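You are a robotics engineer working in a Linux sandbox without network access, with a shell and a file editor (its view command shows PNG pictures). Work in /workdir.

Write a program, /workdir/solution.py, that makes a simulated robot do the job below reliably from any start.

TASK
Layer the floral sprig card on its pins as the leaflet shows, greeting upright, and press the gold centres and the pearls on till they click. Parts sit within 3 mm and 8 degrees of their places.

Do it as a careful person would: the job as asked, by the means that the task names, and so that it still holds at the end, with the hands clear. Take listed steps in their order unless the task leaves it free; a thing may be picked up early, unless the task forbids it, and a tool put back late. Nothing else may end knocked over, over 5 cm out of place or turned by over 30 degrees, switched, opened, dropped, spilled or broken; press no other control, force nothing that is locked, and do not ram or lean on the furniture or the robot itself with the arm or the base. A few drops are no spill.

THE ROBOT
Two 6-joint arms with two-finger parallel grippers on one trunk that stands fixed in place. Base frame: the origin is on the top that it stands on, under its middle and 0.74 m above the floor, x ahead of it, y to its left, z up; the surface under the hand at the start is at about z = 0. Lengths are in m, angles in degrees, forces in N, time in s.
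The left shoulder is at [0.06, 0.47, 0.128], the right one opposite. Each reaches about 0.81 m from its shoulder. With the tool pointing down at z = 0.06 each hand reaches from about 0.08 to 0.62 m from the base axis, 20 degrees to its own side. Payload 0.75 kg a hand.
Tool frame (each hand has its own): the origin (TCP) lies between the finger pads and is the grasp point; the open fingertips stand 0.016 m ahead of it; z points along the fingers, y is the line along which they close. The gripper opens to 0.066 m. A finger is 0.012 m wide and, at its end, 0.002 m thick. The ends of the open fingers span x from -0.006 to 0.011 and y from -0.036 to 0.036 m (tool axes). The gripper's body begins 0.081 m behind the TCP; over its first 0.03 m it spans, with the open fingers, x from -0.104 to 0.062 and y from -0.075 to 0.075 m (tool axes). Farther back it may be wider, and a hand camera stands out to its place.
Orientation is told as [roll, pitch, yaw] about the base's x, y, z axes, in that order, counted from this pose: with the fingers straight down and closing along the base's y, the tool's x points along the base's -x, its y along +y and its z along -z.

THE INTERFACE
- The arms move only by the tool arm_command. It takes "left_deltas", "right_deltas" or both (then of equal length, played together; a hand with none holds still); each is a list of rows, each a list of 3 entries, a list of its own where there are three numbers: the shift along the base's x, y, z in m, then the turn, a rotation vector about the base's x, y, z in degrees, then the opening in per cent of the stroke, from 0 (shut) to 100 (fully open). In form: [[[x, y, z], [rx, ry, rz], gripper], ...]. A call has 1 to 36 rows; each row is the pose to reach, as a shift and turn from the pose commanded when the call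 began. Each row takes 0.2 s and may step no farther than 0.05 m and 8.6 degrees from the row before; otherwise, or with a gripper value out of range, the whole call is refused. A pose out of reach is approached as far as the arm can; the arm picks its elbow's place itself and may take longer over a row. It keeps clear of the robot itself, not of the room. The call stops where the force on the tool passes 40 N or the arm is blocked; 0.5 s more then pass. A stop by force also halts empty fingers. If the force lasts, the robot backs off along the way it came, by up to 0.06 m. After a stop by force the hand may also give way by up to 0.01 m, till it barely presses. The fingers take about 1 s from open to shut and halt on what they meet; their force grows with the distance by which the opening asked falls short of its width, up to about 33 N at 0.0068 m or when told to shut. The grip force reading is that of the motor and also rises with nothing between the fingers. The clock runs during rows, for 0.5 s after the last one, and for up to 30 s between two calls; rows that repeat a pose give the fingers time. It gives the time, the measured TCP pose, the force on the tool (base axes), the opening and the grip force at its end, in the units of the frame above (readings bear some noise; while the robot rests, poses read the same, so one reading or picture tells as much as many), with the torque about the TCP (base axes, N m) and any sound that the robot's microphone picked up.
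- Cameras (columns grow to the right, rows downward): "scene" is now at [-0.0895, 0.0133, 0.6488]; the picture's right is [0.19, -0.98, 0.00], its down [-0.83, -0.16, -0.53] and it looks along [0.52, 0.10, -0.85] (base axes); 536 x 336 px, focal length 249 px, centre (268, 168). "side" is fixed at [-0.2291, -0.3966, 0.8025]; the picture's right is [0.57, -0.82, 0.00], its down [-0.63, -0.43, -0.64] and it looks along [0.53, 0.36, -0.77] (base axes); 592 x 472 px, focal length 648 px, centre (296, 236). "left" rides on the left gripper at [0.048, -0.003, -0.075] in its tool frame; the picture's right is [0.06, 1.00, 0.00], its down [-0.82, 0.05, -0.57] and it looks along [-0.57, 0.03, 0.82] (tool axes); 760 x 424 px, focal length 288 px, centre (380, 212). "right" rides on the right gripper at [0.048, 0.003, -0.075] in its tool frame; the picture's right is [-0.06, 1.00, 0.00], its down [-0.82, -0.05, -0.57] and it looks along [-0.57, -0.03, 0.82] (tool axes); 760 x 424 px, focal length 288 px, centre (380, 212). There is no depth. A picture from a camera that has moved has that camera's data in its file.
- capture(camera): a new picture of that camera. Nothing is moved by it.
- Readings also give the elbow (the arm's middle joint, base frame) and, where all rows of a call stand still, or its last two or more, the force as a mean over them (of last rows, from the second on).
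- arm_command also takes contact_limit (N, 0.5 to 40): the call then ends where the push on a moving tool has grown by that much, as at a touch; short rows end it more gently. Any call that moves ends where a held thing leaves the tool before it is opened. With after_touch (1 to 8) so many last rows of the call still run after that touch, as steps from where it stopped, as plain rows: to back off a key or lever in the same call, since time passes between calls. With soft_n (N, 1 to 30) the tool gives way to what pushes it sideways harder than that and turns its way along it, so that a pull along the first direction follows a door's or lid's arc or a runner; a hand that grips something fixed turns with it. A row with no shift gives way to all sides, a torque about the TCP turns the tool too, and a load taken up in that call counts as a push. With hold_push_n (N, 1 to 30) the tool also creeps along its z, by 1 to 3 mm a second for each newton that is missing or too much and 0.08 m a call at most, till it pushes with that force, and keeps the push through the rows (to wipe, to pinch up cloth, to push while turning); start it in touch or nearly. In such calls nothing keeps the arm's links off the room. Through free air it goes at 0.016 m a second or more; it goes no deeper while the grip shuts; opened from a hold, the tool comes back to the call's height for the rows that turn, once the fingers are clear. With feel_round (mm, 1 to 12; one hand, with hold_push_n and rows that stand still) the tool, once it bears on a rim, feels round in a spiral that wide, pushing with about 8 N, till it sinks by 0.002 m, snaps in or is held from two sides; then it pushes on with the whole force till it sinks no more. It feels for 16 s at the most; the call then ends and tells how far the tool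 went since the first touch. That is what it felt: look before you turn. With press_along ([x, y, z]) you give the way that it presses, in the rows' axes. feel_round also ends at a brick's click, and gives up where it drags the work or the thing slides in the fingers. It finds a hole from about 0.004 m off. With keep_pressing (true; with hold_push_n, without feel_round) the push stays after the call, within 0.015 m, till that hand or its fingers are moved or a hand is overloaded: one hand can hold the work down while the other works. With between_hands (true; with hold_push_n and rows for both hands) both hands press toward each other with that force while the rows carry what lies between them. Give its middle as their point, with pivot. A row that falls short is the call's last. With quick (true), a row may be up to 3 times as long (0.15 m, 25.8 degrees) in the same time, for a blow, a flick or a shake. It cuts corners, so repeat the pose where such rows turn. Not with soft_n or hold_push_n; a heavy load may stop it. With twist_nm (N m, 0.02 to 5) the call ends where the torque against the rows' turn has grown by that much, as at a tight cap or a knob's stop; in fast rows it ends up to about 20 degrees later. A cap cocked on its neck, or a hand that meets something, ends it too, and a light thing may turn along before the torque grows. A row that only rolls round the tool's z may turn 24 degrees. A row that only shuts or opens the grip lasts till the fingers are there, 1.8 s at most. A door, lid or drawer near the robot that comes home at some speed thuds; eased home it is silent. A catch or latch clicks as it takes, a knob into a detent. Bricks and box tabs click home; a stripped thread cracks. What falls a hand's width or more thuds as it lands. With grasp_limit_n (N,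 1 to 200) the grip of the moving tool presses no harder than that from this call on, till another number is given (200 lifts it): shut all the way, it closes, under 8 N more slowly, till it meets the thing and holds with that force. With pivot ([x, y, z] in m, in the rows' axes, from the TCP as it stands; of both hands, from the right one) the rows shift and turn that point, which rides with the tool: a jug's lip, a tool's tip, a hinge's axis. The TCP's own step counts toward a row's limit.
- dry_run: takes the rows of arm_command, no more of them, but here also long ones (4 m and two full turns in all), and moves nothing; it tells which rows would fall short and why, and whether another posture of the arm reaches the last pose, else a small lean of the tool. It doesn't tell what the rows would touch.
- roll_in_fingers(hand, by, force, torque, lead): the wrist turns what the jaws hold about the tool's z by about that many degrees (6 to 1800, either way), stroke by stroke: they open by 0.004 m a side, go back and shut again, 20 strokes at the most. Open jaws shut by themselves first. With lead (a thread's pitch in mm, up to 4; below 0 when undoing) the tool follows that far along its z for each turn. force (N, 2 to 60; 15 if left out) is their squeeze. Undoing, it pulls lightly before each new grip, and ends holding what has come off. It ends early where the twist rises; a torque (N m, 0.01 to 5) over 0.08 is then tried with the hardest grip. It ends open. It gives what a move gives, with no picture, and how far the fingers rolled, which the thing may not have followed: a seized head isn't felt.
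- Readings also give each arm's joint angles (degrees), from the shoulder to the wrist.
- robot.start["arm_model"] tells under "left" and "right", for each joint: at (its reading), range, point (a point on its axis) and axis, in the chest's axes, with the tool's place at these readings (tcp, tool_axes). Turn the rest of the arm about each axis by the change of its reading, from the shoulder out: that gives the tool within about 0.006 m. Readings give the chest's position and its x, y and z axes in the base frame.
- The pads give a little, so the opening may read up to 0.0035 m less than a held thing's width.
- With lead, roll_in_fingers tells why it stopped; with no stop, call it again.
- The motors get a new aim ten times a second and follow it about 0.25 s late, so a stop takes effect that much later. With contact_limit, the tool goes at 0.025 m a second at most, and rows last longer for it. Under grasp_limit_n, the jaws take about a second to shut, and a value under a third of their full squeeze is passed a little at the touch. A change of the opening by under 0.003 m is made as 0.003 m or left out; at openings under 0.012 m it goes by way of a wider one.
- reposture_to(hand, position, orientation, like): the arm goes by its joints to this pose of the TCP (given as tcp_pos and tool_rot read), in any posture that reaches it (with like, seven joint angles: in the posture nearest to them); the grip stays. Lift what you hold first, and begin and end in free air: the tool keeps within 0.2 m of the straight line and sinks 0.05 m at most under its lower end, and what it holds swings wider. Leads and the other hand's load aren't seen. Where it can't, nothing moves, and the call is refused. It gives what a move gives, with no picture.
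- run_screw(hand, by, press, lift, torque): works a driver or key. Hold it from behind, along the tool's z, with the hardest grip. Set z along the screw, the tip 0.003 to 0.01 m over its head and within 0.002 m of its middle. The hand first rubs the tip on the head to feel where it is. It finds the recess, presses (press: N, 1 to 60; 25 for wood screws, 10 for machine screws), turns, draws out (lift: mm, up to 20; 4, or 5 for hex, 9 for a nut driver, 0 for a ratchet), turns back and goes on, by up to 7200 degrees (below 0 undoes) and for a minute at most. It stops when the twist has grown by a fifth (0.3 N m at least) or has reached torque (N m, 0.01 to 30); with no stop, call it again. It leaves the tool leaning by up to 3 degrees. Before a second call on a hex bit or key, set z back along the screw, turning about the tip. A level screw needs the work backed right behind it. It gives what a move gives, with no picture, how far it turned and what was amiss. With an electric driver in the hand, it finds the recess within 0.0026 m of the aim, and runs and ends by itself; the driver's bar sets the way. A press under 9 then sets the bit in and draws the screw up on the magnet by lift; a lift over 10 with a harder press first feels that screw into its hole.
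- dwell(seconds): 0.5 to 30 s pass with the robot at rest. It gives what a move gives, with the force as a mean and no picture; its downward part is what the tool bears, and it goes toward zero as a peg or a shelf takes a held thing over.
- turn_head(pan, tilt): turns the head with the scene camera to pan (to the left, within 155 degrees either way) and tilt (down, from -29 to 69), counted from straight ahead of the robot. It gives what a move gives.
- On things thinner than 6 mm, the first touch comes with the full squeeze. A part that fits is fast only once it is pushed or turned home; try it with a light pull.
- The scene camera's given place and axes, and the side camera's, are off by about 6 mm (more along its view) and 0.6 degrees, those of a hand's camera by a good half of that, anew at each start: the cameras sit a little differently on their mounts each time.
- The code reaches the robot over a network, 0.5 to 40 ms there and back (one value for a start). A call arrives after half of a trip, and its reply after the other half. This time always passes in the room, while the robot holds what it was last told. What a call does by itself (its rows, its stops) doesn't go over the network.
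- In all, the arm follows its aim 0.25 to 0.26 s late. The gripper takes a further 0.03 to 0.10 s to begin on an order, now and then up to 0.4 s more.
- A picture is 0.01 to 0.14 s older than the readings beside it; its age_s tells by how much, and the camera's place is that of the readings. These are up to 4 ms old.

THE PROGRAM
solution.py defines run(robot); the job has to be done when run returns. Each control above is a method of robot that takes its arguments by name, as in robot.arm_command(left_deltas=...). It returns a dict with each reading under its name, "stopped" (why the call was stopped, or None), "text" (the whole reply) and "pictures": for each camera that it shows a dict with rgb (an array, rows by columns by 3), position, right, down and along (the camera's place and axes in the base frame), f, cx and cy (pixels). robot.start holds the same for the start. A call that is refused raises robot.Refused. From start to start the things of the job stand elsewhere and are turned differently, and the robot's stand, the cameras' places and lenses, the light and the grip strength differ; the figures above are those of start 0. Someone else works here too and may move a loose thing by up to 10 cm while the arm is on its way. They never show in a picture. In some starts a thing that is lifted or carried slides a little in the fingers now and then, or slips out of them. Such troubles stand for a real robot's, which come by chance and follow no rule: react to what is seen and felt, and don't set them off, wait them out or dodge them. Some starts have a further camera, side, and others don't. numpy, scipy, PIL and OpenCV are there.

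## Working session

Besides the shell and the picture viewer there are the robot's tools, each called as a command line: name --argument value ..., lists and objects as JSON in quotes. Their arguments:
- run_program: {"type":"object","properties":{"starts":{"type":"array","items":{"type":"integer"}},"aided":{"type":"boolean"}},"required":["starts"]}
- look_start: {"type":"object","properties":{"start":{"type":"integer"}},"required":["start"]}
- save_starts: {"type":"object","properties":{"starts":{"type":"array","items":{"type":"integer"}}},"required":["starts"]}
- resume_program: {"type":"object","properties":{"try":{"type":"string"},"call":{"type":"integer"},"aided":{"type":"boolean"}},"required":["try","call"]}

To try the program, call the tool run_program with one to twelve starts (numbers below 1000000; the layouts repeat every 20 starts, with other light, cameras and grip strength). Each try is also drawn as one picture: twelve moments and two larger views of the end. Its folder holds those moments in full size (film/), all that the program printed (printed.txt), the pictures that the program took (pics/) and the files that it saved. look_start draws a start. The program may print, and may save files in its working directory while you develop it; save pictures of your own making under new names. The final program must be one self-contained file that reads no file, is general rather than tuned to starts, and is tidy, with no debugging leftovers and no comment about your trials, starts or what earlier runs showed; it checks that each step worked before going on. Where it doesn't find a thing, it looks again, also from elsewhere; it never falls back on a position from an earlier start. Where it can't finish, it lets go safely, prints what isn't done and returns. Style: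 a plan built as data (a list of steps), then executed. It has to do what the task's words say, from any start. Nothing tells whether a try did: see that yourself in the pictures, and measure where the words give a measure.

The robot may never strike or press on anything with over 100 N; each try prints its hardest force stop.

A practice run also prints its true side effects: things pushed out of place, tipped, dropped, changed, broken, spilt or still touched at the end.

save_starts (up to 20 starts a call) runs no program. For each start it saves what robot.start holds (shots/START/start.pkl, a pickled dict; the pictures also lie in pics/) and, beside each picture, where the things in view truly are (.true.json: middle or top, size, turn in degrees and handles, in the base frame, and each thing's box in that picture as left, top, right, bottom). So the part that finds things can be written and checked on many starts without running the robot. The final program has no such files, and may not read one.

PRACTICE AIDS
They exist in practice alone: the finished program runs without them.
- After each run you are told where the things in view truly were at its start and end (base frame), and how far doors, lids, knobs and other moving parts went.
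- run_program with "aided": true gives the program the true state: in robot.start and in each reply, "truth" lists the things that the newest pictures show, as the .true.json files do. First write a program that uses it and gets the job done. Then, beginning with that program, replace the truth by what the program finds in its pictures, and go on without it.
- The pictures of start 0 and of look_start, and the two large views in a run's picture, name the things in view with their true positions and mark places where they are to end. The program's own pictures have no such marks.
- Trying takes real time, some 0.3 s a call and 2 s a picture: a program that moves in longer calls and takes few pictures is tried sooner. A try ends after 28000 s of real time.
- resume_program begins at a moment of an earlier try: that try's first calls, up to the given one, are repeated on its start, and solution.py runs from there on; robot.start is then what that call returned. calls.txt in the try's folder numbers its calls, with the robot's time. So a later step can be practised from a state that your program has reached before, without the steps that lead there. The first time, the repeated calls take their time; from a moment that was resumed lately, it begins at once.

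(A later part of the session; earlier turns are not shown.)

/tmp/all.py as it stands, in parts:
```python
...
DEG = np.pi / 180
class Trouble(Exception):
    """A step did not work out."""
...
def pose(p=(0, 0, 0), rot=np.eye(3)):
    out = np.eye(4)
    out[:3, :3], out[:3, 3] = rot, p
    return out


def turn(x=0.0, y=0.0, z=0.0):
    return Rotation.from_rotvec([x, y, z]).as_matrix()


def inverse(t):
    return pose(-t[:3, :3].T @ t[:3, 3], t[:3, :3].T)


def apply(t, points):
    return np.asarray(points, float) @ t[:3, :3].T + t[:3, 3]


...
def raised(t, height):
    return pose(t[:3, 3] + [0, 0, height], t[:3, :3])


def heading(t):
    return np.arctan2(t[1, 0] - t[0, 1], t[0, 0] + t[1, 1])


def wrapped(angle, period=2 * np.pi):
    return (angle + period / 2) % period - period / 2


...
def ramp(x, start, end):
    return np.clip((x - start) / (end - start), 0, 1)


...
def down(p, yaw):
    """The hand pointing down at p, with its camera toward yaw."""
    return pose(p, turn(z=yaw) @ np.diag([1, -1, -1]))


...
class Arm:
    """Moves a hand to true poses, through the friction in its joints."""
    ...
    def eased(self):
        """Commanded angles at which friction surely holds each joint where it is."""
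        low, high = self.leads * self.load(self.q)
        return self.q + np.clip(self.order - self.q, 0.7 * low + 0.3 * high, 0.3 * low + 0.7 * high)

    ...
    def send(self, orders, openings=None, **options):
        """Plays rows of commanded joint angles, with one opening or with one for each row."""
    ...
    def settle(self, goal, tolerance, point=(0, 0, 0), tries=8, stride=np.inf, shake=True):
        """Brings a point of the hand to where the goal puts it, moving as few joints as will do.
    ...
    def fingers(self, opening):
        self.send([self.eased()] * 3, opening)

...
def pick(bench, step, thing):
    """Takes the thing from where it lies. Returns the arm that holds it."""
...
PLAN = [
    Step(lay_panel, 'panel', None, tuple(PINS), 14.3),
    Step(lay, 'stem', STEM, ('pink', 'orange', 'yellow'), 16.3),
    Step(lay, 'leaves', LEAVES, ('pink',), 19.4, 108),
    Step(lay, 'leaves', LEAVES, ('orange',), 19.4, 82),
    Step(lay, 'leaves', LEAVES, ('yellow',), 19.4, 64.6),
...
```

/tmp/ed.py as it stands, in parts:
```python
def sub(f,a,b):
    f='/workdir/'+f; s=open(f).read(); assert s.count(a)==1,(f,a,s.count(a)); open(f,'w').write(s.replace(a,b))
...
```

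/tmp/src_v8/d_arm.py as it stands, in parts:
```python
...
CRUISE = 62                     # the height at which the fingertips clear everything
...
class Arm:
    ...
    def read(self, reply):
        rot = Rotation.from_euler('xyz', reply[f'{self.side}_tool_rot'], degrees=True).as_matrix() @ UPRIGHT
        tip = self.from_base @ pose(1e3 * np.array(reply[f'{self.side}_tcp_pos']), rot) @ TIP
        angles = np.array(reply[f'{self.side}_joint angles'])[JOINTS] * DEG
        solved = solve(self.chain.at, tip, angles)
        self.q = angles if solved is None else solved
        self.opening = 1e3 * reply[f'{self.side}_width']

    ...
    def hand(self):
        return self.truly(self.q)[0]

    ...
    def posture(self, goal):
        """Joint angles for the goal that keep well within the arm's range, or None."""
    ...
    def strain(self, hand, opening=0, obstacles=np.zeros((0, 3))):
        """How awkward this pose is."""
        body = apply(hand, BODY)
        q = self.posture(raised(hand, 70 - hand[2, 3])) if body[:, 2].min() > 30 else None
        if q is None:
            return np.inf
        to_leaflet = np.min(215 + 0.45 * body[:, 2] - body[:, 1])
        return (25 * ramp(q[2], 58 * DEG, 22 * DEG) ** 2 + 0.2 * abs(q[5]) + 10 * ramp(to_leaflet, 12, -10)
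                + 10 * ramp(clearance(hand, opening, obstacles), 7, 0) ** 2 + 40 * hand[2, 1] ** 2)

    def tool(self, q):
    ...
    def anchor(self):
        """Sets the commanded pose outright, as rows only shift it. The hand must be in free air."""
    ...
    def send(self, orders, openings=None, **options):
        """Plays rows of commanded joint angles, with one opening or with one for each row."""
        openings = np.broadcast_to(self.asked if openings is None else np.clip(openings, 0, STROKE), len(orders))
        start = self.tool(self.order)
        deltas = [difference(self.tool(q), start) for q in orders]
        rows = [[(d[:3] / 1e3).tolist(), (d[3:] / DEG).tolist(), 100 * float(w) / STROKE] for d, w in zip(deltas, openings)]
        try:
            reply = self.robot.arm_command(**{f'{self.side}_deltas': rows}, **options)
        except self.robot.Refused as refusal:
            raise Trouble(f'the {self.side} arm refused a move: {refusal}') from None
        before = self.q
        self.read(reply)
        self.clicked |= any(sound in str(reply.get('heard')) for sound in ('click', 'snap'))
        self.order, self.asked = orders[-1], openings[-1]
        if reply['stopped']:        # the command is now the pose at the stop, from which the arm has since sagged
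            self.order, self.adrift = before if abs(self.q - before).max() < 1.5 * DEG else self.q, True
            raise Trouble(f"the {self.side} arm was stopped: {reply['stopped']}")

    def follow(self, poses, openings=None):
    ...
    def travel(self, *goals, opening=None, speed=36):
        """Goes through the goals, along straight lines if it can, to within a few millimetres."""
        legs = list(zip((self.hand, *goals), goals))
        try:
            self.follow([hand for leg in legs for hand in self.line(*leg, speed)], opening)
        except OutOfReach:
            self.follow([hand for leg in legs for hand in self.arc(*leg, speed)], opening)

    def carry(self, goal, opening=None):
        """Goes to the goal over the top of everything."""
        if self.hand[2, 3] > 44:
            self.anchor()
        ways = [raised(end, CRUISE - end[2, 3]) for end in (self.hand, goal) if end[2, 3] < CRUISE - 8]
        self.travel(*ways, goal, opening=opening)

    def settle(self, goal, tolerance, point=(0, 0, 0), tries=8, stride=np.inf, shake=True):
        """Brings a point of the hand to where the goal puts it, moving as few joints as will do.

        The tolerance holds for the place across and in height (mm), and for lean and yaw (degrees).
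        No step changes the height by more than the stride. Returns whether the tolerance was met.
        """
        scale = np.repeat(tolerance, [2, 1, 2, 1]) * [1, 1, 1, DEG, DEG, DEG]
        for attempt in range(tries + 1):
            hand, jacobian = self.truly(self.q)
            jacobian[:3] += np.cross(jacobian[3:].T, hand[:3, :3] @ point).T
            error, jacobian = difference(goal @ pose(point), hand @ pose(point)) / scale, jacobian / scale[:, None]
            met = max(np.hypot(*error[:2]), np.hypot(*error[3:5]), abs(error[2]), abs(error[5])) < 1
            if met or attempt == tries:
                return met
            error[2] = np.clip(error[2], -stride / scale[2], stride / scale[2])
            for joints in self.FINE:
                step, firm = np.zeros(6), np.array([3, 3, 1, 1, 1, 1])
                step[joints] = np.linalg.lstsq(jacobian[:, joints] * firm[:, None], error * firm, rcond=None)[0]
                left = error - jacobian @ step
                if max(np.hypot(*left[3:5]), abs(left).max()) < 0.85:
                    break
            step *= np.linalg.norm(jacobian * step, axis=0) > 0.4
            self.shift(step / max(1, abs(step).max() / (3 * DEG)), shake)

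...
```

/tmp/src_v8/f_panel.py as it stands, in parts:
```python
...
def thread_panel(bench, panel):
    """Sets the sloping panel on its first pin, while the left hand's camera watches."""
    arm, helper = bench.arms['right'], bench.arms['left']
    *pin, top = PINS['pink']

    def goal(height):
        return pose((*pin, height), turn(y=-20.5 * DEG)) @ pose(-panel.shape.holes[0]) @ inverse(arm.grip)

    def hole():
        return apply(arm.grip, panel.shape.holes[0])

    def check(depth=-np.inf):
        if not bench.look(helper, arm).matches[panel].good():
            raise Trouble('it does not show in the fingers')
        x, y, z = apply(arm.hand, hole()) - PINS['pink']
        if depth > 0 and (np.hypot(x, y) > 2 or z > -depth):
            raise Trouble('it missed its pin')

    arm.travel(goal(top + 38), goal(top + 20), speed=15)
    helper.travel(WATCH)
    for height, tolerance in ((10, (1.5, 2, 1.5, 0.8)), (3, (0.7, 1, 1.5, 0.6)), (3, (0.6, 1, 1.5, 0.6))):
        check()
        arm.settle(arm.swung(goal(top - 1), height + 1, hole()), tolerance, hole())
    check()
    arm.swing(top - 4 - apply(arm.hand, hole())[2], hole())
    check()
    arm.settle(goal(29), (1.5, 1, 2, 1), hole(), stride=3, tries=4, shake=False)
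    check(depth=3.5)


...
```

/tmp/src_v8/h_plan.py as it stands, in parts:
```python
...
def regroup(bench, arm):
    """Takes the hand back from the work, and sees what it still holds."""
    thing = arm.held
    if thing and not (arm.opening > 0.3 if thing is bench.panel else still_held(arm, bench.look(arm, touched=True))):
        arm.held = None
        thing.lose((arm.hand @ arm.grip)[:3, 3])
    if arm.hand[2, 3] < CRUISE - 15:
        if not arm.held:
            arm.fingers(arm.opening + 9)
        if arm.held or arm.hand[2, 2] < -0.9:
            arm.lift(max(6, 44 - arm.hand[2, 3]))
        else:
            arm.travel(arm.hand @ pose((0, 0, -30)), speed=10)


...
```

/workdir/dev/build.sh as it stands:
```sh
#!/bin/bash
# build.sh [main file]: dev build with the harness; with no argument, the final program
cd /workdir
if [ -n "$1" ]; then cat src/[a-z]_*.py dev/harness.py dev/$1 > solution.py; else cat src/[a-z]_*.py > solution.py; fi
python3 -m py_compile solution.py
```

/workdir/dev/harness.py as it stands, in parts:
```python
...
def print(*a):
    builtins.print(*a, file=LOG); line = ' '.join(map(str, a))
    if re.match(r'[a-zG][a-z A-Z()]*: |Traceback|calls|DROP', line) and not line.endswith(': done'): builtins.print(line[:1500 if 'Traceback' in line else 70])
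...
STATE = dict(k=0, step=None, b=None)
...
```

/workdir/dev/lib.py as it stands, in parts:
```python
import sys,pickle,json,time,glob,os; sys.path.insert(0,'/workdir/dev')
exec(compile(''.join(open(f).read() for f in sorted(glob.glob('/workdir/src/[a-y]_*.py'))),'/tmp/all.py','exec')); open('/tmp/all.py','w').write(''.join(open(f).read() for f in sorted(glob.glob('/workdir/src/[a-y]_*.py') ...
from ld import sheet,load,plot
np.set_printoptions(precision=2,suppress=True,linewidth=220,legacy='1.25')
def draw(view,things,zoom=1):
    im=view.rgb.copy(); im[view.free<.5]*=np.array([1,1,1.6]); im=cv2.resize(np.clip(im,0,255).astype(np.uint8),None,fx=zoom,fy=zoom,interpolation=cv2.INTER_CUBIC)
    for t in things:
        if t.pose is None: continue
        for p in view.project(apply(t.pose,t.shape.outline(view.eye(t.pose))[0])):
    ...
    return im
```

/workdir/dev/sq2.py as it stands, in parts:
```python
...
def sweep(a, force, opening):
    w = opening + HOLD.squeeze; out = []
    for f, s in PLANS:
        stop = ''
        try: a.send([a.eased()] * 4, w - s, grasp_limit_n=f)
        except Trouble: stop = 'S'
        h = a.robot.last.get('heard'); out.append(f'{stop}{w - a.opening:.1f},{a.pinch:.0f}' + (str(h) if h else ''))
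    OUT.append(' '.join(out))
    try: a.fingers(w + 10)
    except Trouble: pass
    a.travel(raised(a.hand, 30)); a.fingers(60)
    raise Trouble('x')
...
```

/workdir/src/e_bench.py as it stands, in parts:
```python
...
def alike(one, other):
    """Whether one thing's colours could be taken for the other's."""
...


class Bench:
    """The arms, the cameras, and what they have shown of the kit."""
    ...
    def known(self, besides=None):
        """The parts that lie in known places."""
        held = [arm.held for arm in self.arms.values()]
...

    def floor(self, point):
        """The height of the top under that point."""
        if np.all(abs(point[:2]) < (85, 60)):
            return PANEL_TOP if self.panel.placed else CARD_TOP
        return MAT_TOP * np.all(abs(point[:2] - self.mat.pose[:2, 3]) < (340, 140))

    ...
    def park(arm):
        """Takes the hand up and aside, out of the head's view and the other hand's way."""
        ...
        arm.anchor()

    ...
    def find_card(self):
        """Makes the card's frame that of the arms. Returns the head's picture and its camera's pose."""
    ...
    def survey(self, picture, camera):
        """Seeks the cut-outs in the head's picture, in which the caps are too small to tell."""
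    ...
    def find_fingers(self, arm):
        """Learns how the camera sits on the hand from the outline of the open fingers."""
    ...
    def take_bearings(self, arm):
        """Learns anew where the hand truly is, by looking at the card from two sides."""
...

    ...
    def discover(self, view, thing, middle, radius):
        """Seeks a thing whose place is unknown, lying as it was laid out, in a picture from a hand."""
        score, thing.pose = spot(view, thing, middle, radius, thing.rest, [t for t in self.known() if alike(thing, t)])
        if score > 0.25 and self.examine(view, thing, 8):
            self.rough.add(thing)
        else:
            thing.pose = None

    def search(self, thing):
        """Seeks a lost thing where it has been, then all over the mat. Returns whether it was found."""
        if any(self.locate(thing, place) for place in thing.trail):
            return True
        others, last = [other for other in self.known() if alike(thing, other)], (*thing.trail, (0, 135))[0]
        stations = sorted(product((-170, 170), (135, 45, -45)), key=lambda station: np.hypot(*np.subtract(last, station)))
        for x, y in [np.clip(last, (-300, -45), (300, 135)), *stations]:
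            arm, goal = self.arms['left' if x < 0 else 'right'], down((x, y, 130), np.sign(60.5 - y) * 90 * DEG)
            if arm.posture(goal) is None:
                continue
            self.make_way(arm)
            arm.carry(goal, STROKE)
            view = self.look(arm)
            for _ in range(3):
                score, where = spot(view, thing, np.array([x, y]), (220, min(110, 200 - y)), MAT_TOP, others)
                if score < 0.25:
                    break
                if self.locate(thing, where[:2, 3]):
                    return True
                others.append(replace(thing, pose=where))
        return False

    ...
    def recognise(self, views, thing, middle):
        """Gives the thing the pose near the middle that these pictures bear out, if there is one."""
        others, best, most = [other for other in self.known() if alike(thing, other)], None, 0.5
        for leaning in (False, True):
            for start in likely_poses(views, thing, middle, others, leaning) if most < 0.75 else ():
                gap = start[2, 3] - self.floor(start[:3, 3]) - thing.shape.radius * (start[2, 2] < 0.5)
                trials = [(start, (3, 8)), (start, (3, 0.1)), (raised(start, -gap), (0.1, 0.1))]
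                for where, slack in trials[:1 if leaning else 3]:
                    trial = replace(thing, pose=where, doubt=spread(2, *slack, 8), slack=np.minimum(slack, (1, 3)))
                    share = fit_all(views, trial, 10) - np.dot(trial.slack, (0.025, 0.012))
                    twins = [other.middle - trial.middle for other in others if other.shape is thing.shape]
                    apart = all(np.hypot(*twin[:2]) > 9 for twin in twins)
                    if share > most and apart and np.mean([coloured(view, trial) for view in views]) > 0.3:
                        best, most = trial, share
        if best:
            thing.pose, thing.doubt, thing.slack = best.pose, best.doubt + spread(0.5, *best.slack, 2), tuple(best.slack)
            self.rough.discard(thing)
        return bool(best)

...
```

```bash
cd /workdir; cat > /tmp/e.py <<'EOF'
exec(open('/tmp/ed.py').read())
# look-alikes
sub('src/e_bench.py','''    def floor(self, point):''','''    def lookalikes(self, thing):
        """The parts that could be taken for the thing, but are known to be others."""
        return [other for other in self.known(thing)
                if alike(thing, other) and (other not in self.rough or other.shape is thing.shape)]

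    def floor(self, point):''')
sub('src/e_bench.py','thing.rest, [t for t in self.known() if alike(thing, t)])','thing.rest, self.lookalikes(thing))')
sub('src/e_bench.py','others, last = [other for other in self.known() if alike(thing, other)], (','others, last = self.lookalikes(thing), (')
sub('src/e_bench.py','others, best, most = [other for other in self.known() if alike(thing, other)], None, 0.5','others, best, most = self.lookalikes(thing), None, 0.5')
# the robot's own mast
sub('src/d_arm.py','''        q = self.posture(raised(hand, 70 - hand[2, 3])) if body[:, 2].min() > 30 else None
''','''        ahead, aside, _ = apply(inverse(self.from_base), body).T
        to_mast = np.maximum(ahead, abs(aside) - 40).min()
        q = self.posture(raised(hand, 70 - hand[2, 3])) if body[:, 2].min() > 30 and to_mast > 15 else None
''')
sub('src/d_arm.py','''10 * ramp(to_leaflet, 12, -10)
''','''10 * ramp(to_leaflet, 12, -10)
                + 20 * ramp(to_mast, 40, 15)
''')
sub('src/d_arm.py','''        if reply['stopped']:        # the command is now the pose at the stop, from which the arm has since sagged
            self.order, self.adrift = before if abs(self.q - before).max() < 1.5 * DEG else self.q, True
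            raise Trouble(f"the {self.side} arm was stopped: {reply['stopped']}")
''','''        stop = reply['stopped'] or 'out of reach' * ('out of reach' in reply['text'])
        if stop:        # the command is now the pose at the stop, from which the arm has since sagged
            self.order, self.adrift = before if abs(self.q - before).max() < 1.5 * DEG else self.q, True
            raise Trouble(f'the {self.side} arm was stopped: {stop}')
''')
sub('src/d_arm.py','''        if self.hand[2, 3] > 44:
            self.anchor()
''','''        if self.adrift and self.hand[2, 3] < 44:
            self.travel(raised(self.hand, CRUISE - self.hand[2, 3]))
        self.anchor()
''')
sub('src/d_arm.py','''        scale = np.repeat(tolerance, [2, 1, 2, 1]) * [1, 1, 1, DEG, DEG, DEG]
''','''        scale, gaps = np.repeat(tolerance, [2, 1, 2, 1]) * [1, 1, 1, DEG, DEG, DEG], []
''')
sub('src/d_arm.py','''            if met or attempt == tries:
''','''            gaps.append(np.linalg.norm((error * scale)[:3]))
            if gaps[-1] > min(gaps) + 8:
                self.adrift = True
                raise Trouble(f'the {self.side} arm drifts off')
            if met or attempt == tries:
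''')
sub('src/f_panel.py','stride=3, tries=4, shake=False)','stride=3, tries=7, shake=False)')
sub('src/h_plan.py','''    thing = arm.held
    if thing and not''','''    thing, arm.adrift = arm.held, True
    if thing and not''')
EOF
python3 /tmp/e.py; grep -n "to_mast" -B3 -A3 src/d_arm.py | tail -22; grep -n -i "crack" runs/03*/log.txt runs/03*/printed.txt | cut -c1-300 | head -20; for r in 031 032 033 034 035; do cat runs/${r}_start37/printed.txt | cut -c1-900; done
```

```text
188-        """How awkward this pose is."""
189-        body = apply(hand, BODY)
190-        ahead, aside, _ = apply(inverse(self.from_base), body).T
191:        to_mast = np.maximum(ahead, abs(aside) - 40).min()
192:        q = self.posture(raised(hand, 70 - hand[2, 3])) if body[:, 2].min() > 30 and to_mast > 15 else None
193-        if q is None:
194-            return np.inf
195-        to_leaflet = np.min(215 + 0.45 * body[:, 2] - body[:, 1])
196-        return (25 * ramp(q[2], 58 * DEG, 22 * DEG) ** 2 + 0.2 * abs(q[5]) + 10 * ramp(to_leaflet, 12, -10)
197:                + 20 * ramp(to_mast, 40, 15)
198-                + 10 * ramp(clearance(hand, opening, obstacles), 7, 0) ** 2 + 40 * hand[2, 1] ** 2)
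199-
200-    def tool(self, q):
runs/030_start37/log.txt:208:   call 319 ['heard: crack', 'stopped in row 3 (right hand): the held thing left the tool; the commanded pose is now the measured one']
runs/032_start37/log.txt:43:   call 325 ['heard: crack', 'stopped in row 4 (right hand): the held thing left the tool; the commanded pose is now the measured one']
runs/033_start37/log.txt:40:   call 286 ['heard: crack']
runs/035_start37/log.txt:98:   call 439 ['heard: crack', 'stopped in row 4 (right hand): the held thing left the tool; the commanded pose is now the measured one']
runs/038_start53/log.txt:212:   call 299 ['heard: crack', 'stopped in row 2 (right hand): the held thing left the tool; the commanded pose is now the measured one']
runs/032_start37/printed.txt:8:31.8 4/3.5:1.8,4.1 6/3.5:S3.5,0.1crack
runs/033_start37/printed.txt:1:small pink [(3, -1.5), (3, 2), (3, 2)] -1.1,0.2 1.8,2.4 1.8,2.0 | -0.5,0.0 1.6,1.8 1.6,2.3 | -2.4,0.1 S1.8,9.8 S-4.1,0.0 | -2.8,0.0 1.2,0.1 1.0,0.2 | -3.0,0.0 1.0,0.4 1.0,0.4 | -2.2,0.0 2.0,0.3crack 2.0,0.1
runs/035_start37/printed.txt:1:small pink 1.2,1 1.2,2 1.2,2 1.2,2 2.0,3 | 1.4,3 2.0,3 2.0,3 2.0,3 2.0,2 | 0.5,1 2.0,3 2.0,3 2.0,2 2.0,3 | 0.5,1 2.0,2 1.8,2 1.8,3 2.0,3 | 0.7,2 1.0,1 1.0,1 1.0,1 2.0,2 | 0.3,1 0.3,1 2.0,2 1.8,2 1.8,2 | 1.2,4 1.8,2 1.8,2 1.8,2 2.2,4 | 1.2,4 2.0,3 2.0,2 2.0,3 2.0,2 | 1.
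large pink
width 42.9
  1.5 [(41.6, 1.5, None), (37.8, 1.0, None)]
  3 [(36.7, 1.1, None), 'stop', (32.8, 1.7, None)]
  4 [(33.6, 15.9, None), (35.7, 3.2, None)]
  5 [(35.5, 1.1, None), (35.5, 2.2, None)]
  6 [(35.5, 2.4, None), (35.5, 2.2, None)]
  7 [(35.5, 1.8, None), (35.5, 1.9, None)]
  8 [(35.5, 1.7, None), (35.5, 2.0, None)]
  10 [(35.5, 1.8, None), (35.5, 1.8, None)]
  12 [(35.3, 1.9, None), (35.3, 1.5, None)]
  15 [(35.3, 0.9, None), (35.3, 1.5, None)]
  20 [(35.3, 1.6, None), (35.3, 1.8, None)]
large orange
width 37.2
  1.5 [(36.1, 2.0, None), (33.2, 1.3, None)]
  3 [(31.7, 1.3, None), (30.7, 1.4, None)]
  4 [(30.7, 1.6, None), (30.7, 1.8, None)]
  5 [(30.7, 1.0, None), (30.7, 1.2, None)]
  6 [(30.7, 1.8, None), (30.7, 1.0, None)]
  7 [(30.7, 1.7, None), (30.7, 1.2, None)]
  8 [(30.7, 1.3, None), (30.7, 1.3, None)]
  10 [(30.7, 1.2, None), (30.7, 1.7, None)]
  12 [(30.7, 1.5, None), 'stop', (29.6, 0.5, None)]
  15 [(26.2, 12.5, None), (29.0, 17.3, None)]
  20 [(29.2, 6.0, None), (26.0, 11.4, None)]
large yellow
width 32.8
  1.5 [(32.5, 1.2, None), (32.3, 1.1, None)]
  3 [(31.7, 2.3, None), (31.7, 1.7, None)]
  4 [(31.7, 2.3, None), (31.7, 1.9, None)]
  5 [(31.3, 3.1, None), (31.3, 3.8, None)]
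  6 [(30.7, 5.1, None), (30.7, 5.1, None)]
  7 [(30.7, 5.4, None), (30.7, 4.9, None)]
  8 [(30.4, 6.0, None), (30.4, 6.3, None)]
  10 [(29.8, 8.7, None), (29.8, 8.7, None)]
  12 [(29.4, 10.5, None), (29.4, 10.7, None)]
  15 [(29.0, 12.7, None), (29.0, 12.7, None)]
  20 [(29.0, 12.7, None), (29.0, 12.7, None)]
small pink
width 31.4
  1.5 [(30.0, 6.8, None), (29.6, 2.1, None)]
  3 [(29.4, 2.0, None), (29.4, 2.4, None)]
  4 [(29.4, 2.3, None), (29.4, 3.3, None)]
  5 [(29.0, 3.3, None), (29.0, 2.7, None)]
  6 [(28.1, 5.4, None), (28.1, 5.1, None)]
  7 [(27.9, 6.3, None), (27.9, 6.1, None)]
  8 [(27.9, 6.6, None), (27.7, 6.6, None)]
  10 [(26.9, 7.9, None), (26.9, 8.3, None)]
  12 [(26.0, 9.4, None), (25.8, 9.4, None)]
  15 [(25.8, 9.2, None), (25.8, 9.3, None)]
  20 [(25.8, 9.2, None), (25.8, 9.2, None)]
small orange
width 26.7
  1.5 [(26.0, 3.0, None), (26.0, 2.8, None)]
  3 [(26.0, 3.4, None), (26.0, 2.5, None)]
  4 [(26.0, 2.7, None), (26.0, 2.9, None)]
  5 [(25.6, 3.3, None), (25.6, 4.1, None)]
  6 [(25.2, 6.1, None), (25.2, 5.8, None)]
  7 [(25.2, 6.2, None), (25.2, 5.7, None)]
  8 [(25.0, 6.3, None), (25.0, 5.9, None)]
  10 [(24.6, 8.8, None), (24.6, 8.6, None)]
  12 [(23.9, 10.5, None), (23.9, 9.8, None)]
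  15 [(23.7, 13.3, None), (23.7, 13.2, None)]
  20 [(22.9, 13.7, None), (22.9, 13.5, None)]
small yellow
width 23.8
  1.5 [(23.3, 1.6, None), (23.3, 1.0, None)]
  3 [(23.1, 1.7, None), (23.1, 1.2, None)]
  4 [(22.9, 3.6, None), (22.9, 3.5, None)]
  5 [(22.9, 3.9, None), (22.9, 3.3, None)]
  6 [(22.3, 5.5, None), (22.3, 5.8, None)]
  7 [(22.3, 5.5, None), (22.3, 5.8, None)]
  8 [(22.3, 6.8, None), (22.3, 6.8, None)]
  10 [(21.8, 8.1, None), (21.8, 8.4, None)]
  12 [(21.4, 11.0, None), (21.4, 10.5, None)]
  15 [(21.2, 13.3, None), (21.2, 13.3, None)]
  20 [(20.8, 17.4, None), (20.8, 17.2, None)]
calls 402 pics 12 real 519 cpu 4
large pink
42.9 4/3.5:1.1,3.7 6/3.5:S4.3,1.2 6/5:0.9,4.9 7.9/5:2.6,4.6 10/3.5:3.6,4.1 12/3.5:S5.3,1.0 12/3.5:S3.0,1.9 12/5:5.1,5.7 15/5:5.1,1.8 20/5:S4.0,2.1 20/7:S7.6,1.9 30/7:S6.8,0.1
large orange
38.1 4/3.5:S3.4,0.9 6/3.5:S3.0,1.1 6/5:1.6,4.8 7.9/5:S5.8,1.1 10/3.5:3.0,4.1 12/3.5:S3.4,0.9 12/3.5:S5.1,0.6 12/5:6.2,18.3 15/5:S3.9,0.0 20/5:S4.5,0.8 20/7:S7.0,0.1 30/7:6.8,0.3
large yellow
33.3 4/3.5:1.0,1.8 6/3.5:2.6,5.4 6/5:2.6,5.1 7.9/5:2.9,6.2 10/3.5:S6.0,15.9 12/3.5:4.5,19.3 12/3.5:S2.9,0.9 12/5:S7.5,16.2 15/5:5.4,0.1 20/5:5.0,0.1 20/7:7.5,0.0 30/7:7.5,0.1
small pink
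31.8 4/3.5:1.8,4.1 6/3.5:S3.5,0.1crack
small orange
26.3 4/3.5:0.3,4.4 6/3.5:0.3,5.4 6/5:0.3,4.7 7.9/5:0.3,4.9 10/3.5:1.7,8.1 12/3.5:1.9,8.8 12/3.5:1.9,9.0 12/5:1.7,10.5 15/5:2.6,12.1 20/5:2.6,12.7 20/7:2.8,17.0 30/7:4.2,12.9
small yellow
24.0 4/3.5:0.9,2.7 6/3.5:1.3,3.7 6/5:1.3,5.3 7.9/5:1.9,6.9 10/3.5:1.9,6.8 12/3.5:1.9,7.3 12/3.5:2.2,8.0 12/5:2.6,10.8 15/5:2.8,13.5 20/5:2.8,13.4 20/7:3.2,17.3 30/7:3.6,20.7
calls 395 pics 12 real 382 cpu 4
small pink [(3, -1.5), (3, 2), (3, 2)] -1.1,0.2 1.8,2.4 1.8,2.0 | -0.5,0.0 1.6,1.8 1.6,2.3 | -2.4,0.1 S1.8,9.8 S-4.1,0.0 | -2.8,0.0 1.2,0.1 1.0,0.2 | -3.0,0.0 1.0,0.4 1.0,0.4 | -2.2,0.0 2.0,0.3crack 2.0,0.1
small pink [(4, -1), (4, 3), (4, 3)] -2.2,0.0 S3.3,1.3 3.3,1.1 | -5.3,0.2 2.6,1.2 2.6,0.9 | -0.5,0.0 2.4,0.1 2.4,0.1 | -2.6,0.0 2.8,0.7 2.8,0.8 | -2.2,0.0 1.8,0.0 1.8,0.0 | -0.3,0.0 2.4,0.7 2.4,0.2 | -3.0,0.0 3.1,0.2 3.1,0.9 | -0.3,0.1 3.3,1.2 3.3,1.0 | -0.9,0.0 2.6,0.3 2.8,0.2 | -2.2,0.0 3.5,1.0 3.5,0.8
large yellow [(12, 5), (12, 5)] 2.5,9.4 3.4,7.2 | 2.1,9.9 3.4,7.9 | 2.8,9.8 3.2,7.8 | 2.3,6.5 3.6,8.9 | 2.8,8.8 3.4,7.6 | 0.4,8.6 3.6,8.7 | 2.8,9.9 3.4,6.9 | 2.5,9.1 3.4,7.5
calls 510 pics 48 real 345 cpu 11
large yellow x0:1.3,8 3.0,6 | x2.5:3.2,7 2.8,6 | x-2.5:3.2,7 2.8,5 | x5:2.8,6 2.8,6 | x-5:3.4,4 3.0,5 | w7:2.8,7 2.8,7 | w-7:2.5,7 2.5,7 | w18:2.3,8 2.5,8 | w-18:2.8,9 2.5,7 | z2.5:3.0,8 3.0,6 | z-2.5:3.0,6 3.0,6 | l12:3.0,8 2.8,5 | l-12:3.0,7 3.0,6 | r5:3.2,8 3.0,5 | r-5:3.0,8 2.8,5 | y2:3.0,6 3.0,7 | y-2:3.0,8 2.8,6 | x0:3.0,8 3.0,7
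large pink x0:S8.6,1 4.2,1 | x2.5:4.2,3 S4.9,1 | x-2.5:S5.3,2 5.3,1 | x5:4.2,2 S5.1,1 | x-5:S5.1,0 5.1,1 | w7:3.6,2 S4.4,1 | w-7:4.4,3 S5.3,2 | w18:S2.8,1 S3.6,1 | w-18:S3.6,2 3.8,1 | z2.5:S4.4,1 3.8,6 | z-2.5:S4.4,0 4.0,1 | l12:S5.1,1 5.3,0 | l-12:S5.7,2 4.0,1 | r5:S3.0,0 5.5,4 | r-5:S5.1,1 4.2,0 | y2:S3.6,1 3.4,7 | y-2:S3.6,1 4.0,1 | x0:S5.7,2 3.0,0
small orange x0:2.4,8 2.2,6 | x2.5:2.4,7 2.4,7 | x-2.5:2.4,7 2.4,6 | x5:2.4,6 2.4,6 | x-5:2.4,6 2.4,5 | w7:2.2,9 2.2,7 | w-7:2.2,7 2.2,7 | w18:2.0,8 2.2,8 | w-18:2.2,8 2.2,8 | z2.5:2.2,6 2.2,6 | z-2.5:2.2,7 2.4,6 | l12:2.4,7 2.4,7 | l-12:2.4,6 2.4,6 | r5:2.4,7 2.4,6 | r-5:2.4,7 2.4,6 | y2:2.4,7 2.4,6 | y-2:2.4,8 2.2,6 | x0:2.4,7 2.4,6
calls 861 pics 108 real 900 cpu 26
small pink 1.2,1 1.2,2 1.2,2 1.2,2 2.0,3 | 1.4,3 2.0,3 2.0,3 2.0,3 2.0,2 | 0.5,1 2.0,3 2.0,3 2.0,2 2.0,3 | 0.5,1 2.0,2 1.8,2 1.8,3 2.0,3 | 0.7,2 1.0,1 1.0,1 1.0,1 2.0,2 | 0.3,1 0.3,1 2.0,2 1.8,2 1.8,2 | 1.2,4 1.8,2 1.8,2 1.8,2 2.2,4 | 1.2,4 2.0,3 2.0,2 2.0,3 2.0,2 | 1.4,3 2.0,2 2.0,2 2.0,2 2.0,2 | 1.0,5 1.6,2 1.8,2 1.6,2 2.2,3 | 1.6,3 2.0,2 2.0,3 2.0,3 2.0,3 | 0.7,2 1.2,1 1.2,2 1.2,2 2.4,5 | 0.5,1 2.2,3 2.2,3 2.2,4 2.2,3 | 2.2,6 2.0,3 2.0,3 2.0,3 2.0,2 | 1.4,4 2.0,2 2.0,2 2.0,2 2.0,2 | 0.3,1 S3.7,0crack 3.7,0 3.7,0 3.5,1
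Traceback (most recent call last):
  File "solution.py", line 2010, in run
    try: main(r)
         ~~~~^^^
  File "solution.py", line 2042, in main
    try: pick(b, s, t)
         ~~~~^^^^^^^^^
  File "solution.py", line 1530, in pick
    arm, grasp, width = choose_grasp(bench, step, thing)
                        ~~~~~~~~~~~~^^^^^^^^^^^^^^^^^^^^
  File "solution.py", line 2031, in choose_grasp
    arm, g, w = _cg(b, s, t); return arm, g @ VAR, w
                ~~~^^^^^^^^^
  File "solution.py", line 1979, in choose_grasp
    out = _choose_grasp(b, s, t); print(' grasp', t.name, out[0].side, 'at', t.pose[:3, 3].round(1), 'yaw', round(heading(t.pose @ out[1] @ pose(rot=np.diag([1, -1, -1]))) / DEG), 'lean', round(180 - tilt(out[1]) / DEG), 'width', round(out[2], 1)); return out
  File "solution.py", line 1479, in choose_grasp
    here, there = (obstacles_round(bench, thing, where) for where in (thing.pose, release))
    ^^^^^^^^^^^
  File "solution.py", line 1479, in <genexpr>
    here, there = (obstacles_round(bench, thing, where) for where in (thing.pose, release))
                   ~~~~~~~~~~~~~~~^^^^^^^^^^^^^^^^^^^^^
  File "solution.py", line 1470, in obstacles_round
    return points[np.linalg.norm((points - where[:3, 3])[:, :2], axis=1) > 8]
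                                           ~~~~~^^^^^^^
TypeError: 'NoneType' object is not subscriptable

calls 448 pics 33 real 360 cpu 8
```

```bash
cd /workdir; sed -i '$d' dev/sq2.py; cat >> dev/sq2.py <<'EOF'
SERIES = [(1, [(12, 3.5)] * 3, 'x0 r8 r-8 r14 r-14 r20 r-20 l20 l-20 l30 l-30 w18 w-18 w9 w-9 x5 x-5 x8 x-8 x11 x-11 z2.5 z5 z-2.5 z-4.5 x0')]
EOF
python3 - <<'EOF'
f='/workdir/dev/sq2.py'; s=open(f).read()
s=s.replace("OUT.append(' '.join(out))","OUT.append(NAME + ':' + ' '.join(out))")
open(f,'w').write(s)
EOF
dev/build.sh sq2.py
```

```text
(no output)
```

resume_program --try "030_start37" --call 211

```text
start 37: the program ran to its end; ended at 369 s after 56 calls; force stops 0; side effects: none; picture: runs/041_start37/film.png
truly, at the start (base frame, m): inked panel middle [0.198, 0.22, 0.024], turned -90.0 degrees; sprig stem middle [0.325, 0.223, 0.023], turned -90.0 degrees; leaf pair middle [0.343, -0.305, 0.022], turned -90.0 degrees; large pink blossom middle [0.255, -0.227, 0.026], turned -90.0 degrees; small pink blossom middle [0.167, -0.156, 0.025], turned -90.0 degrees; leaf pair middle [0.255, -0.305, 0.022], turned -90.0 degrees; large orange blossom middle [0.167, -0.227, 0.026], turned -90.0 degrees; small orange blossom middle [0.343, -0.156, 0.025], turned -90.0 degrees; leaf pair middle [0.167, -0.305, 0.022], turned -90.0 degrees; large yellow blossom middle [0.343, -0.227, 0.026], turned -90.0 degrees; small yellow blossom middle [0.255, -0.156, 0.025], turned -90.0 degrees; greeting banner middle [0.366, -0.01, 0.025], turned -90.0 degrees; gold flower centre middle [0.31, 0.09, 0.016], turned -90.0 degrees; gold flower centre middle [0.38, -0.086, 0.016], turned -4.0 degrees; gold flower centre middle [0.384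, 0.116, 0.016], turned 64.0 degrees; white pearl middle [0.364, 0.061, 0.015], turned -107.0 degrees
truly, at the end (base frame, m): inked panel middle [0.207, -0.011, 0.015], turned -90.0 degrees; sprig stem middle [0.208, -0.01, 0.018], turned -90.0 degrees; leaf pair middle [0.212, 0.033, 0.02], turned -162.0 degrees; large pink blossom middle [0.255, -0.227, 0.026], turned -90.0 degrees; small pink blossom middle [0.167, -0.156, 0.025], turned -90.0 degrees; leaf pair middle [0.228, -0.013, 0.02], turned 172.0 degrees; large orange blossom middle [0.164, -0.236, 0.026], turned 18.0 degrees; small orange blossom middle [0.343, -0.156, 0.025], turned -90.0 degrees; leaf pair middle [0.215, -0.056, 0.02], turned 154.0 degrees; large yellow blossom middle [0.343, -0.227, 0.026], turned -90.0 degrees; small yellow blossom middle [0.255, -0.155, 0.025], turned -90.0 degrees; greeting banner middle [0.366, -0.01, 0.025], turned -90.0 degrees; gold flower centre middle [0.31, 0.09, 0.016], turned -90.0 degrees; gold flower centre middle [0.38, -0.086, 0.016], turned -4.0 degrees; gold flower centre middle [0.384, 0.116, 0.016], turned 64.0 degrees; white pearl middle [0.364, 0.061, 0.015], turned -107.0 degrees
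Traceback (most recent call last):
  File "solution.py", line 2094, in run
    try: main(r)
         ~~~~^^^
  File "solution.py", line 2126, in main
    try: pick(b, s, t)
         ~~~~^^^^^^^^^
  File "solution.py", line 1578, in pick
    arm, grasp, width = choose_grasp(bench, step, thing)
                        ~~~~~~~~~~~~^^^^^^^^^^^^^^^^^^^^
  File "solution.py", line 2115, in choose_grasp
    arm, g, w = _cg(b, s, t); return arm, g @ VAR, w
                ~~~^^^^^^^^^
  File "solution.py", line 2063, in choose_grasp
    out = _choose_grasp(b, s, t); print(' grasp', t.name, out[0].side, 'at', t.pose[:3, 3].round(1), 'yaw', round(heading(t.pose @ out[1] @ pose(rot=np.diag([1, -1, -1]))) / DEG), 'lean', round(180 - tilt(out[1]) / DEG), 'width', round(out[2], 1)); return out
  File "solution.py", line 1525, in choose_grasp
    here, there = (obstacles_round(bench, thing, where) for where in (thing.pose, release))
    ^^^^^^^^^^^
  File "solution.py", line 1525, in <genexpr>
    here, there = (obstacles_round(bench, thing, where) for where in (thing.pose, release))
                   ~~~~~~~~~~~~~~~^^^^^^^^^^^^^^^^^^^^^
  File "solution.py", line 1516, in obstacles_round
    return points[np.linalg.norm((points - where[:3, 3])[:, :2], axis=1) > 8]
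                                           ~~~~~^^^^^^^
TypeError: 'NoneType' object is not subscriptable

calls 267 pics 9 real 98 cpu 3
```

```bash
cd /workdir; cut -c1-190 runs/041_start37/log.txt | grep -v "^  look\|Traceback\|File\|~~" | head -40; python3 dev/show.py 041_start37 3 5 7 8 raw=1 crop=200,60,560,330 z=1.6 cols=2
```

```text
 grasp large orange right at [215.5 -40.8  21. ] yaw -54 lean 0 width 37.8
   examine large orange True 81 85 moved [0. 0. 0.] to [215.5 -40.7  21. ] [ 0.   0.  -0.1]
  settle False xy [1.  0.9] z [-6.3 -0.1] rot [0.6 0.6 0. ] F [ 2. -2.  3.]
  settle True xy [0.9 0.7] z [-0.1 -0.2] rot [0.5 0.3 0. ] F [-2.  1.  3.]
   call 219 ['stopped in row 3 (right hand): the held thing left the tool; the commanded pose is now the measured one']
 grasp large orange right at [215.4 -40.7  21. ] yaw -18 lean 0 width 37.8
   examine large orange True 79 85 moved [-0.   0.3  0. ] to [215.4 -40.1  21. ] [0.  0.  1.1]
  settle False xy [1.2 2.4] z [-6.7  1. ] rot [ 0.6  1.4 -0.1] F [ 7. -2.  1.]
  settle True xy [2.4 0.2] z [ 1.  -0.7] rot [ 0.2  0.7 -0.4] F [-4.  2. -3.]
   call 233 ['stopped in row 4 (right hand): the held thing left the tool; the commanded pose is now the measured one']
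 grasp large orange right at [215.3 -40.   21. ] yaw 19 lean 0 width 37.8
   examine large orange True 80 85 moved [-0.  -0.1  0. ] to [215.2 -40.3  21. ] [0.  0.  0.5]
  settle True xy [1.  0.8] z [-5.2  0.1] rot [0.5 0.7 0.1] F [ 2. -1.  2.]
   call 246 ['stopped in row 4 (right hand): the held thing left the tool; the commanded pose is now the measured one']
 grasp large orange right at [215.1 -40.4  21. ] yaw -90 lean 0 width 37.8
   examine large orange True 80 85 moved [-0. -0.  0.] to [214.9 -40.4  21. ] [0. 0. 0.]
  settle False xy [0.7 0.2] z [-5.   1.1] rot [ 0.3  0.5 -0.5] F [ 1. -1.  2.]
  settle True xy [0.2 0. ] z [1.1 0.2] rot [ 0.2  0.3 -0.5] F [-9.  3. -3.]
 grasp large orange right at [214.8 -40.4  21. ] yaw -126 lean 0 width 37.8
   examine large orange False 0 0 moved [0. 0. 0.] to [214.8 -40.4  21. ] [ 0.  0. -0.]
   examine large orange False 0 0 moved [0. 0. 0.] to [214.8 -40.4  21. ] [ 0.  0. -0.]
    try: main(r)
    try: pick(b, s, t)
    arm, grasp, width = choose_grasp(bench, step, thing)
    arm, g, w = _cg(b, s, t); return arm, g @ VAR, w
    out = _choose_grasp(b, s, t); print(' grasp', t.name, out[0].side, 'at', t.pose[:3, 3].round(1), 'yaw', round(heading(t.pose @ out[1] @ pose(rot=np.diag([1, -1, -1]))) / DEG), 'lean', ro
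    here, there = (obstacles_round(bench, thing, where) for where in (thing.pose, release))
    ^^^^^^^^^^^
    here, there = (obstacles_round(bench, thing, where) for where in (thing.pose, release))
    return points[np.linalg.norm((points - where[:3, 3])[:, :2], axis=1) > 8]
TypeError: 'NoneType' object is not subscriptable

calls 267 pics 9 real 98 cpu 3
```

View /workdir/v/s.png

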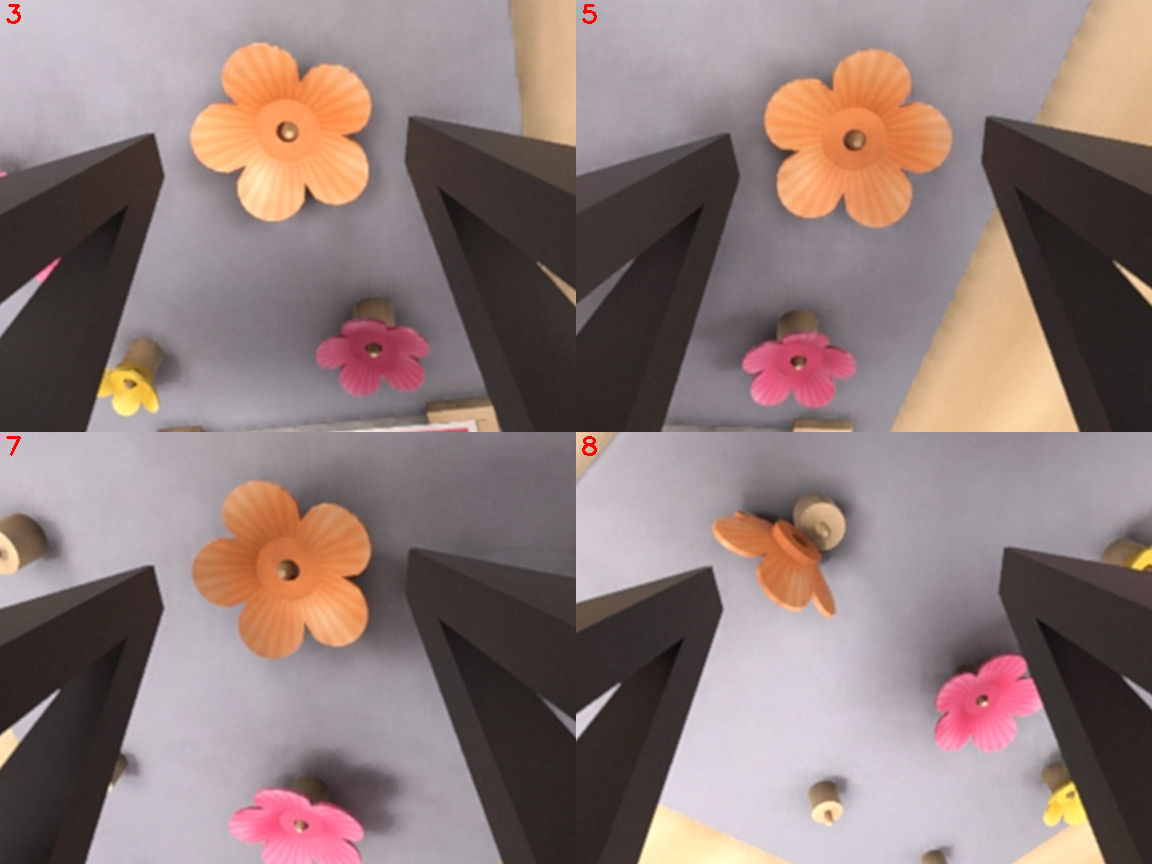

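```bash
cd /workdir; cat > dev/sq3.py <<'EOF'
RNG = np.random.default_rng()
OUT = defaultdict(list)
class Cracked(Exception): pass
def cycle(a, force, opening):
    w = opening + HOLD.squeeze; goal = a.hand
    for k in range(CYCLES):
        stop = ''
        for _ in range(2):
            try: a.send([a.eased()] * 4, opening, grasp_limit_n=force)
            except Trouble: stop = 'S'
            if 'crack' in str(a.robot.last.get('heard')): OUT[NAME].append('CRACK'); raise Cracked()
        OUT[NAME].append(f'{stop}{a.pinch:.0f}')
        try: a.fingers(w + 8)
        except Trouble: pass
        a.settle(goal @ pose(RNG.normal(size=3) * 0.6, turn(*RNG.normal(size=3) * [0.7, 0.7, 2.5] * DEG)), (0.2, 0.3, 0.5, 0.5), tries=1, shake=False)
    a.travel(raised(a.hand, 30)); a.fingers(60)
    raise Trouble('x')
Arm.squeeze = cycle
_cg = choose_grasp
def choose_grasp(b, s, t):
    s.grasps = (); arm, g, w = _cg(b, s, t)
    if 'c' in VAR:      # yaw 0: two petal tips, toward +x
        best = min((abs(wrapped(heading(pose(rot=g[:3, :3] @ np.diag([1, -1, -1]))) - k * 36 * DEG)), k) for k in range(10))[1]
        g = pose(rot=turn(z=best * 36 * DEG)) @ down((0, 0, s.hold.height), 0)
        toward = 1 if best % 2 == 0 else -1
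        g = g @ pose((toward * VAR['c'], 0, 0)); w = 32
    return arm, g @ pose((VAR.get('x', 0), 0, VAR.get('z', 0)), turn(y=VAR.get('l', 0) * DEG)), w
def main(r):
    global HOLD, VAR, NAME, VERBOSE
    VERBOSE = False
    b = Bench(r); b.park(b.arms['left']); b.park(b.arms['right']); b.survey(*b.find_card()); a = b.arms['right']; b.find_fingers(a); b.take_bearings(a); b.park(b.arms['left'])
    s = replace(PLAN[8]); STATE['step'] = s; HOLD = s.hold; t = b.things['small pink']
    order = [VARS[k] for k in RNG.permutation(len(VARS))] + [{}] * 2
    try:
        for VAR in order:
            NAME = str(VAR)
            for _ in range(2):
                if t.pose is None: raise Cracked()
                try: pick(b, s, t)
                except Trouble as e:
                    if str(e) != 'x': OUT[NAME].append(str(e)[:12])
    except Cracked: pass
    for k, v in OUT.items(): builtins.print(k, ' '.join(v))
CYCLES = 10
VARS = [{'c': 5}, {'c': 0}, {'z': -3}, {'z': 4}, {'l': 18}]
EOF
dev/build.sh sq3.py
```

```text
(no output)
```

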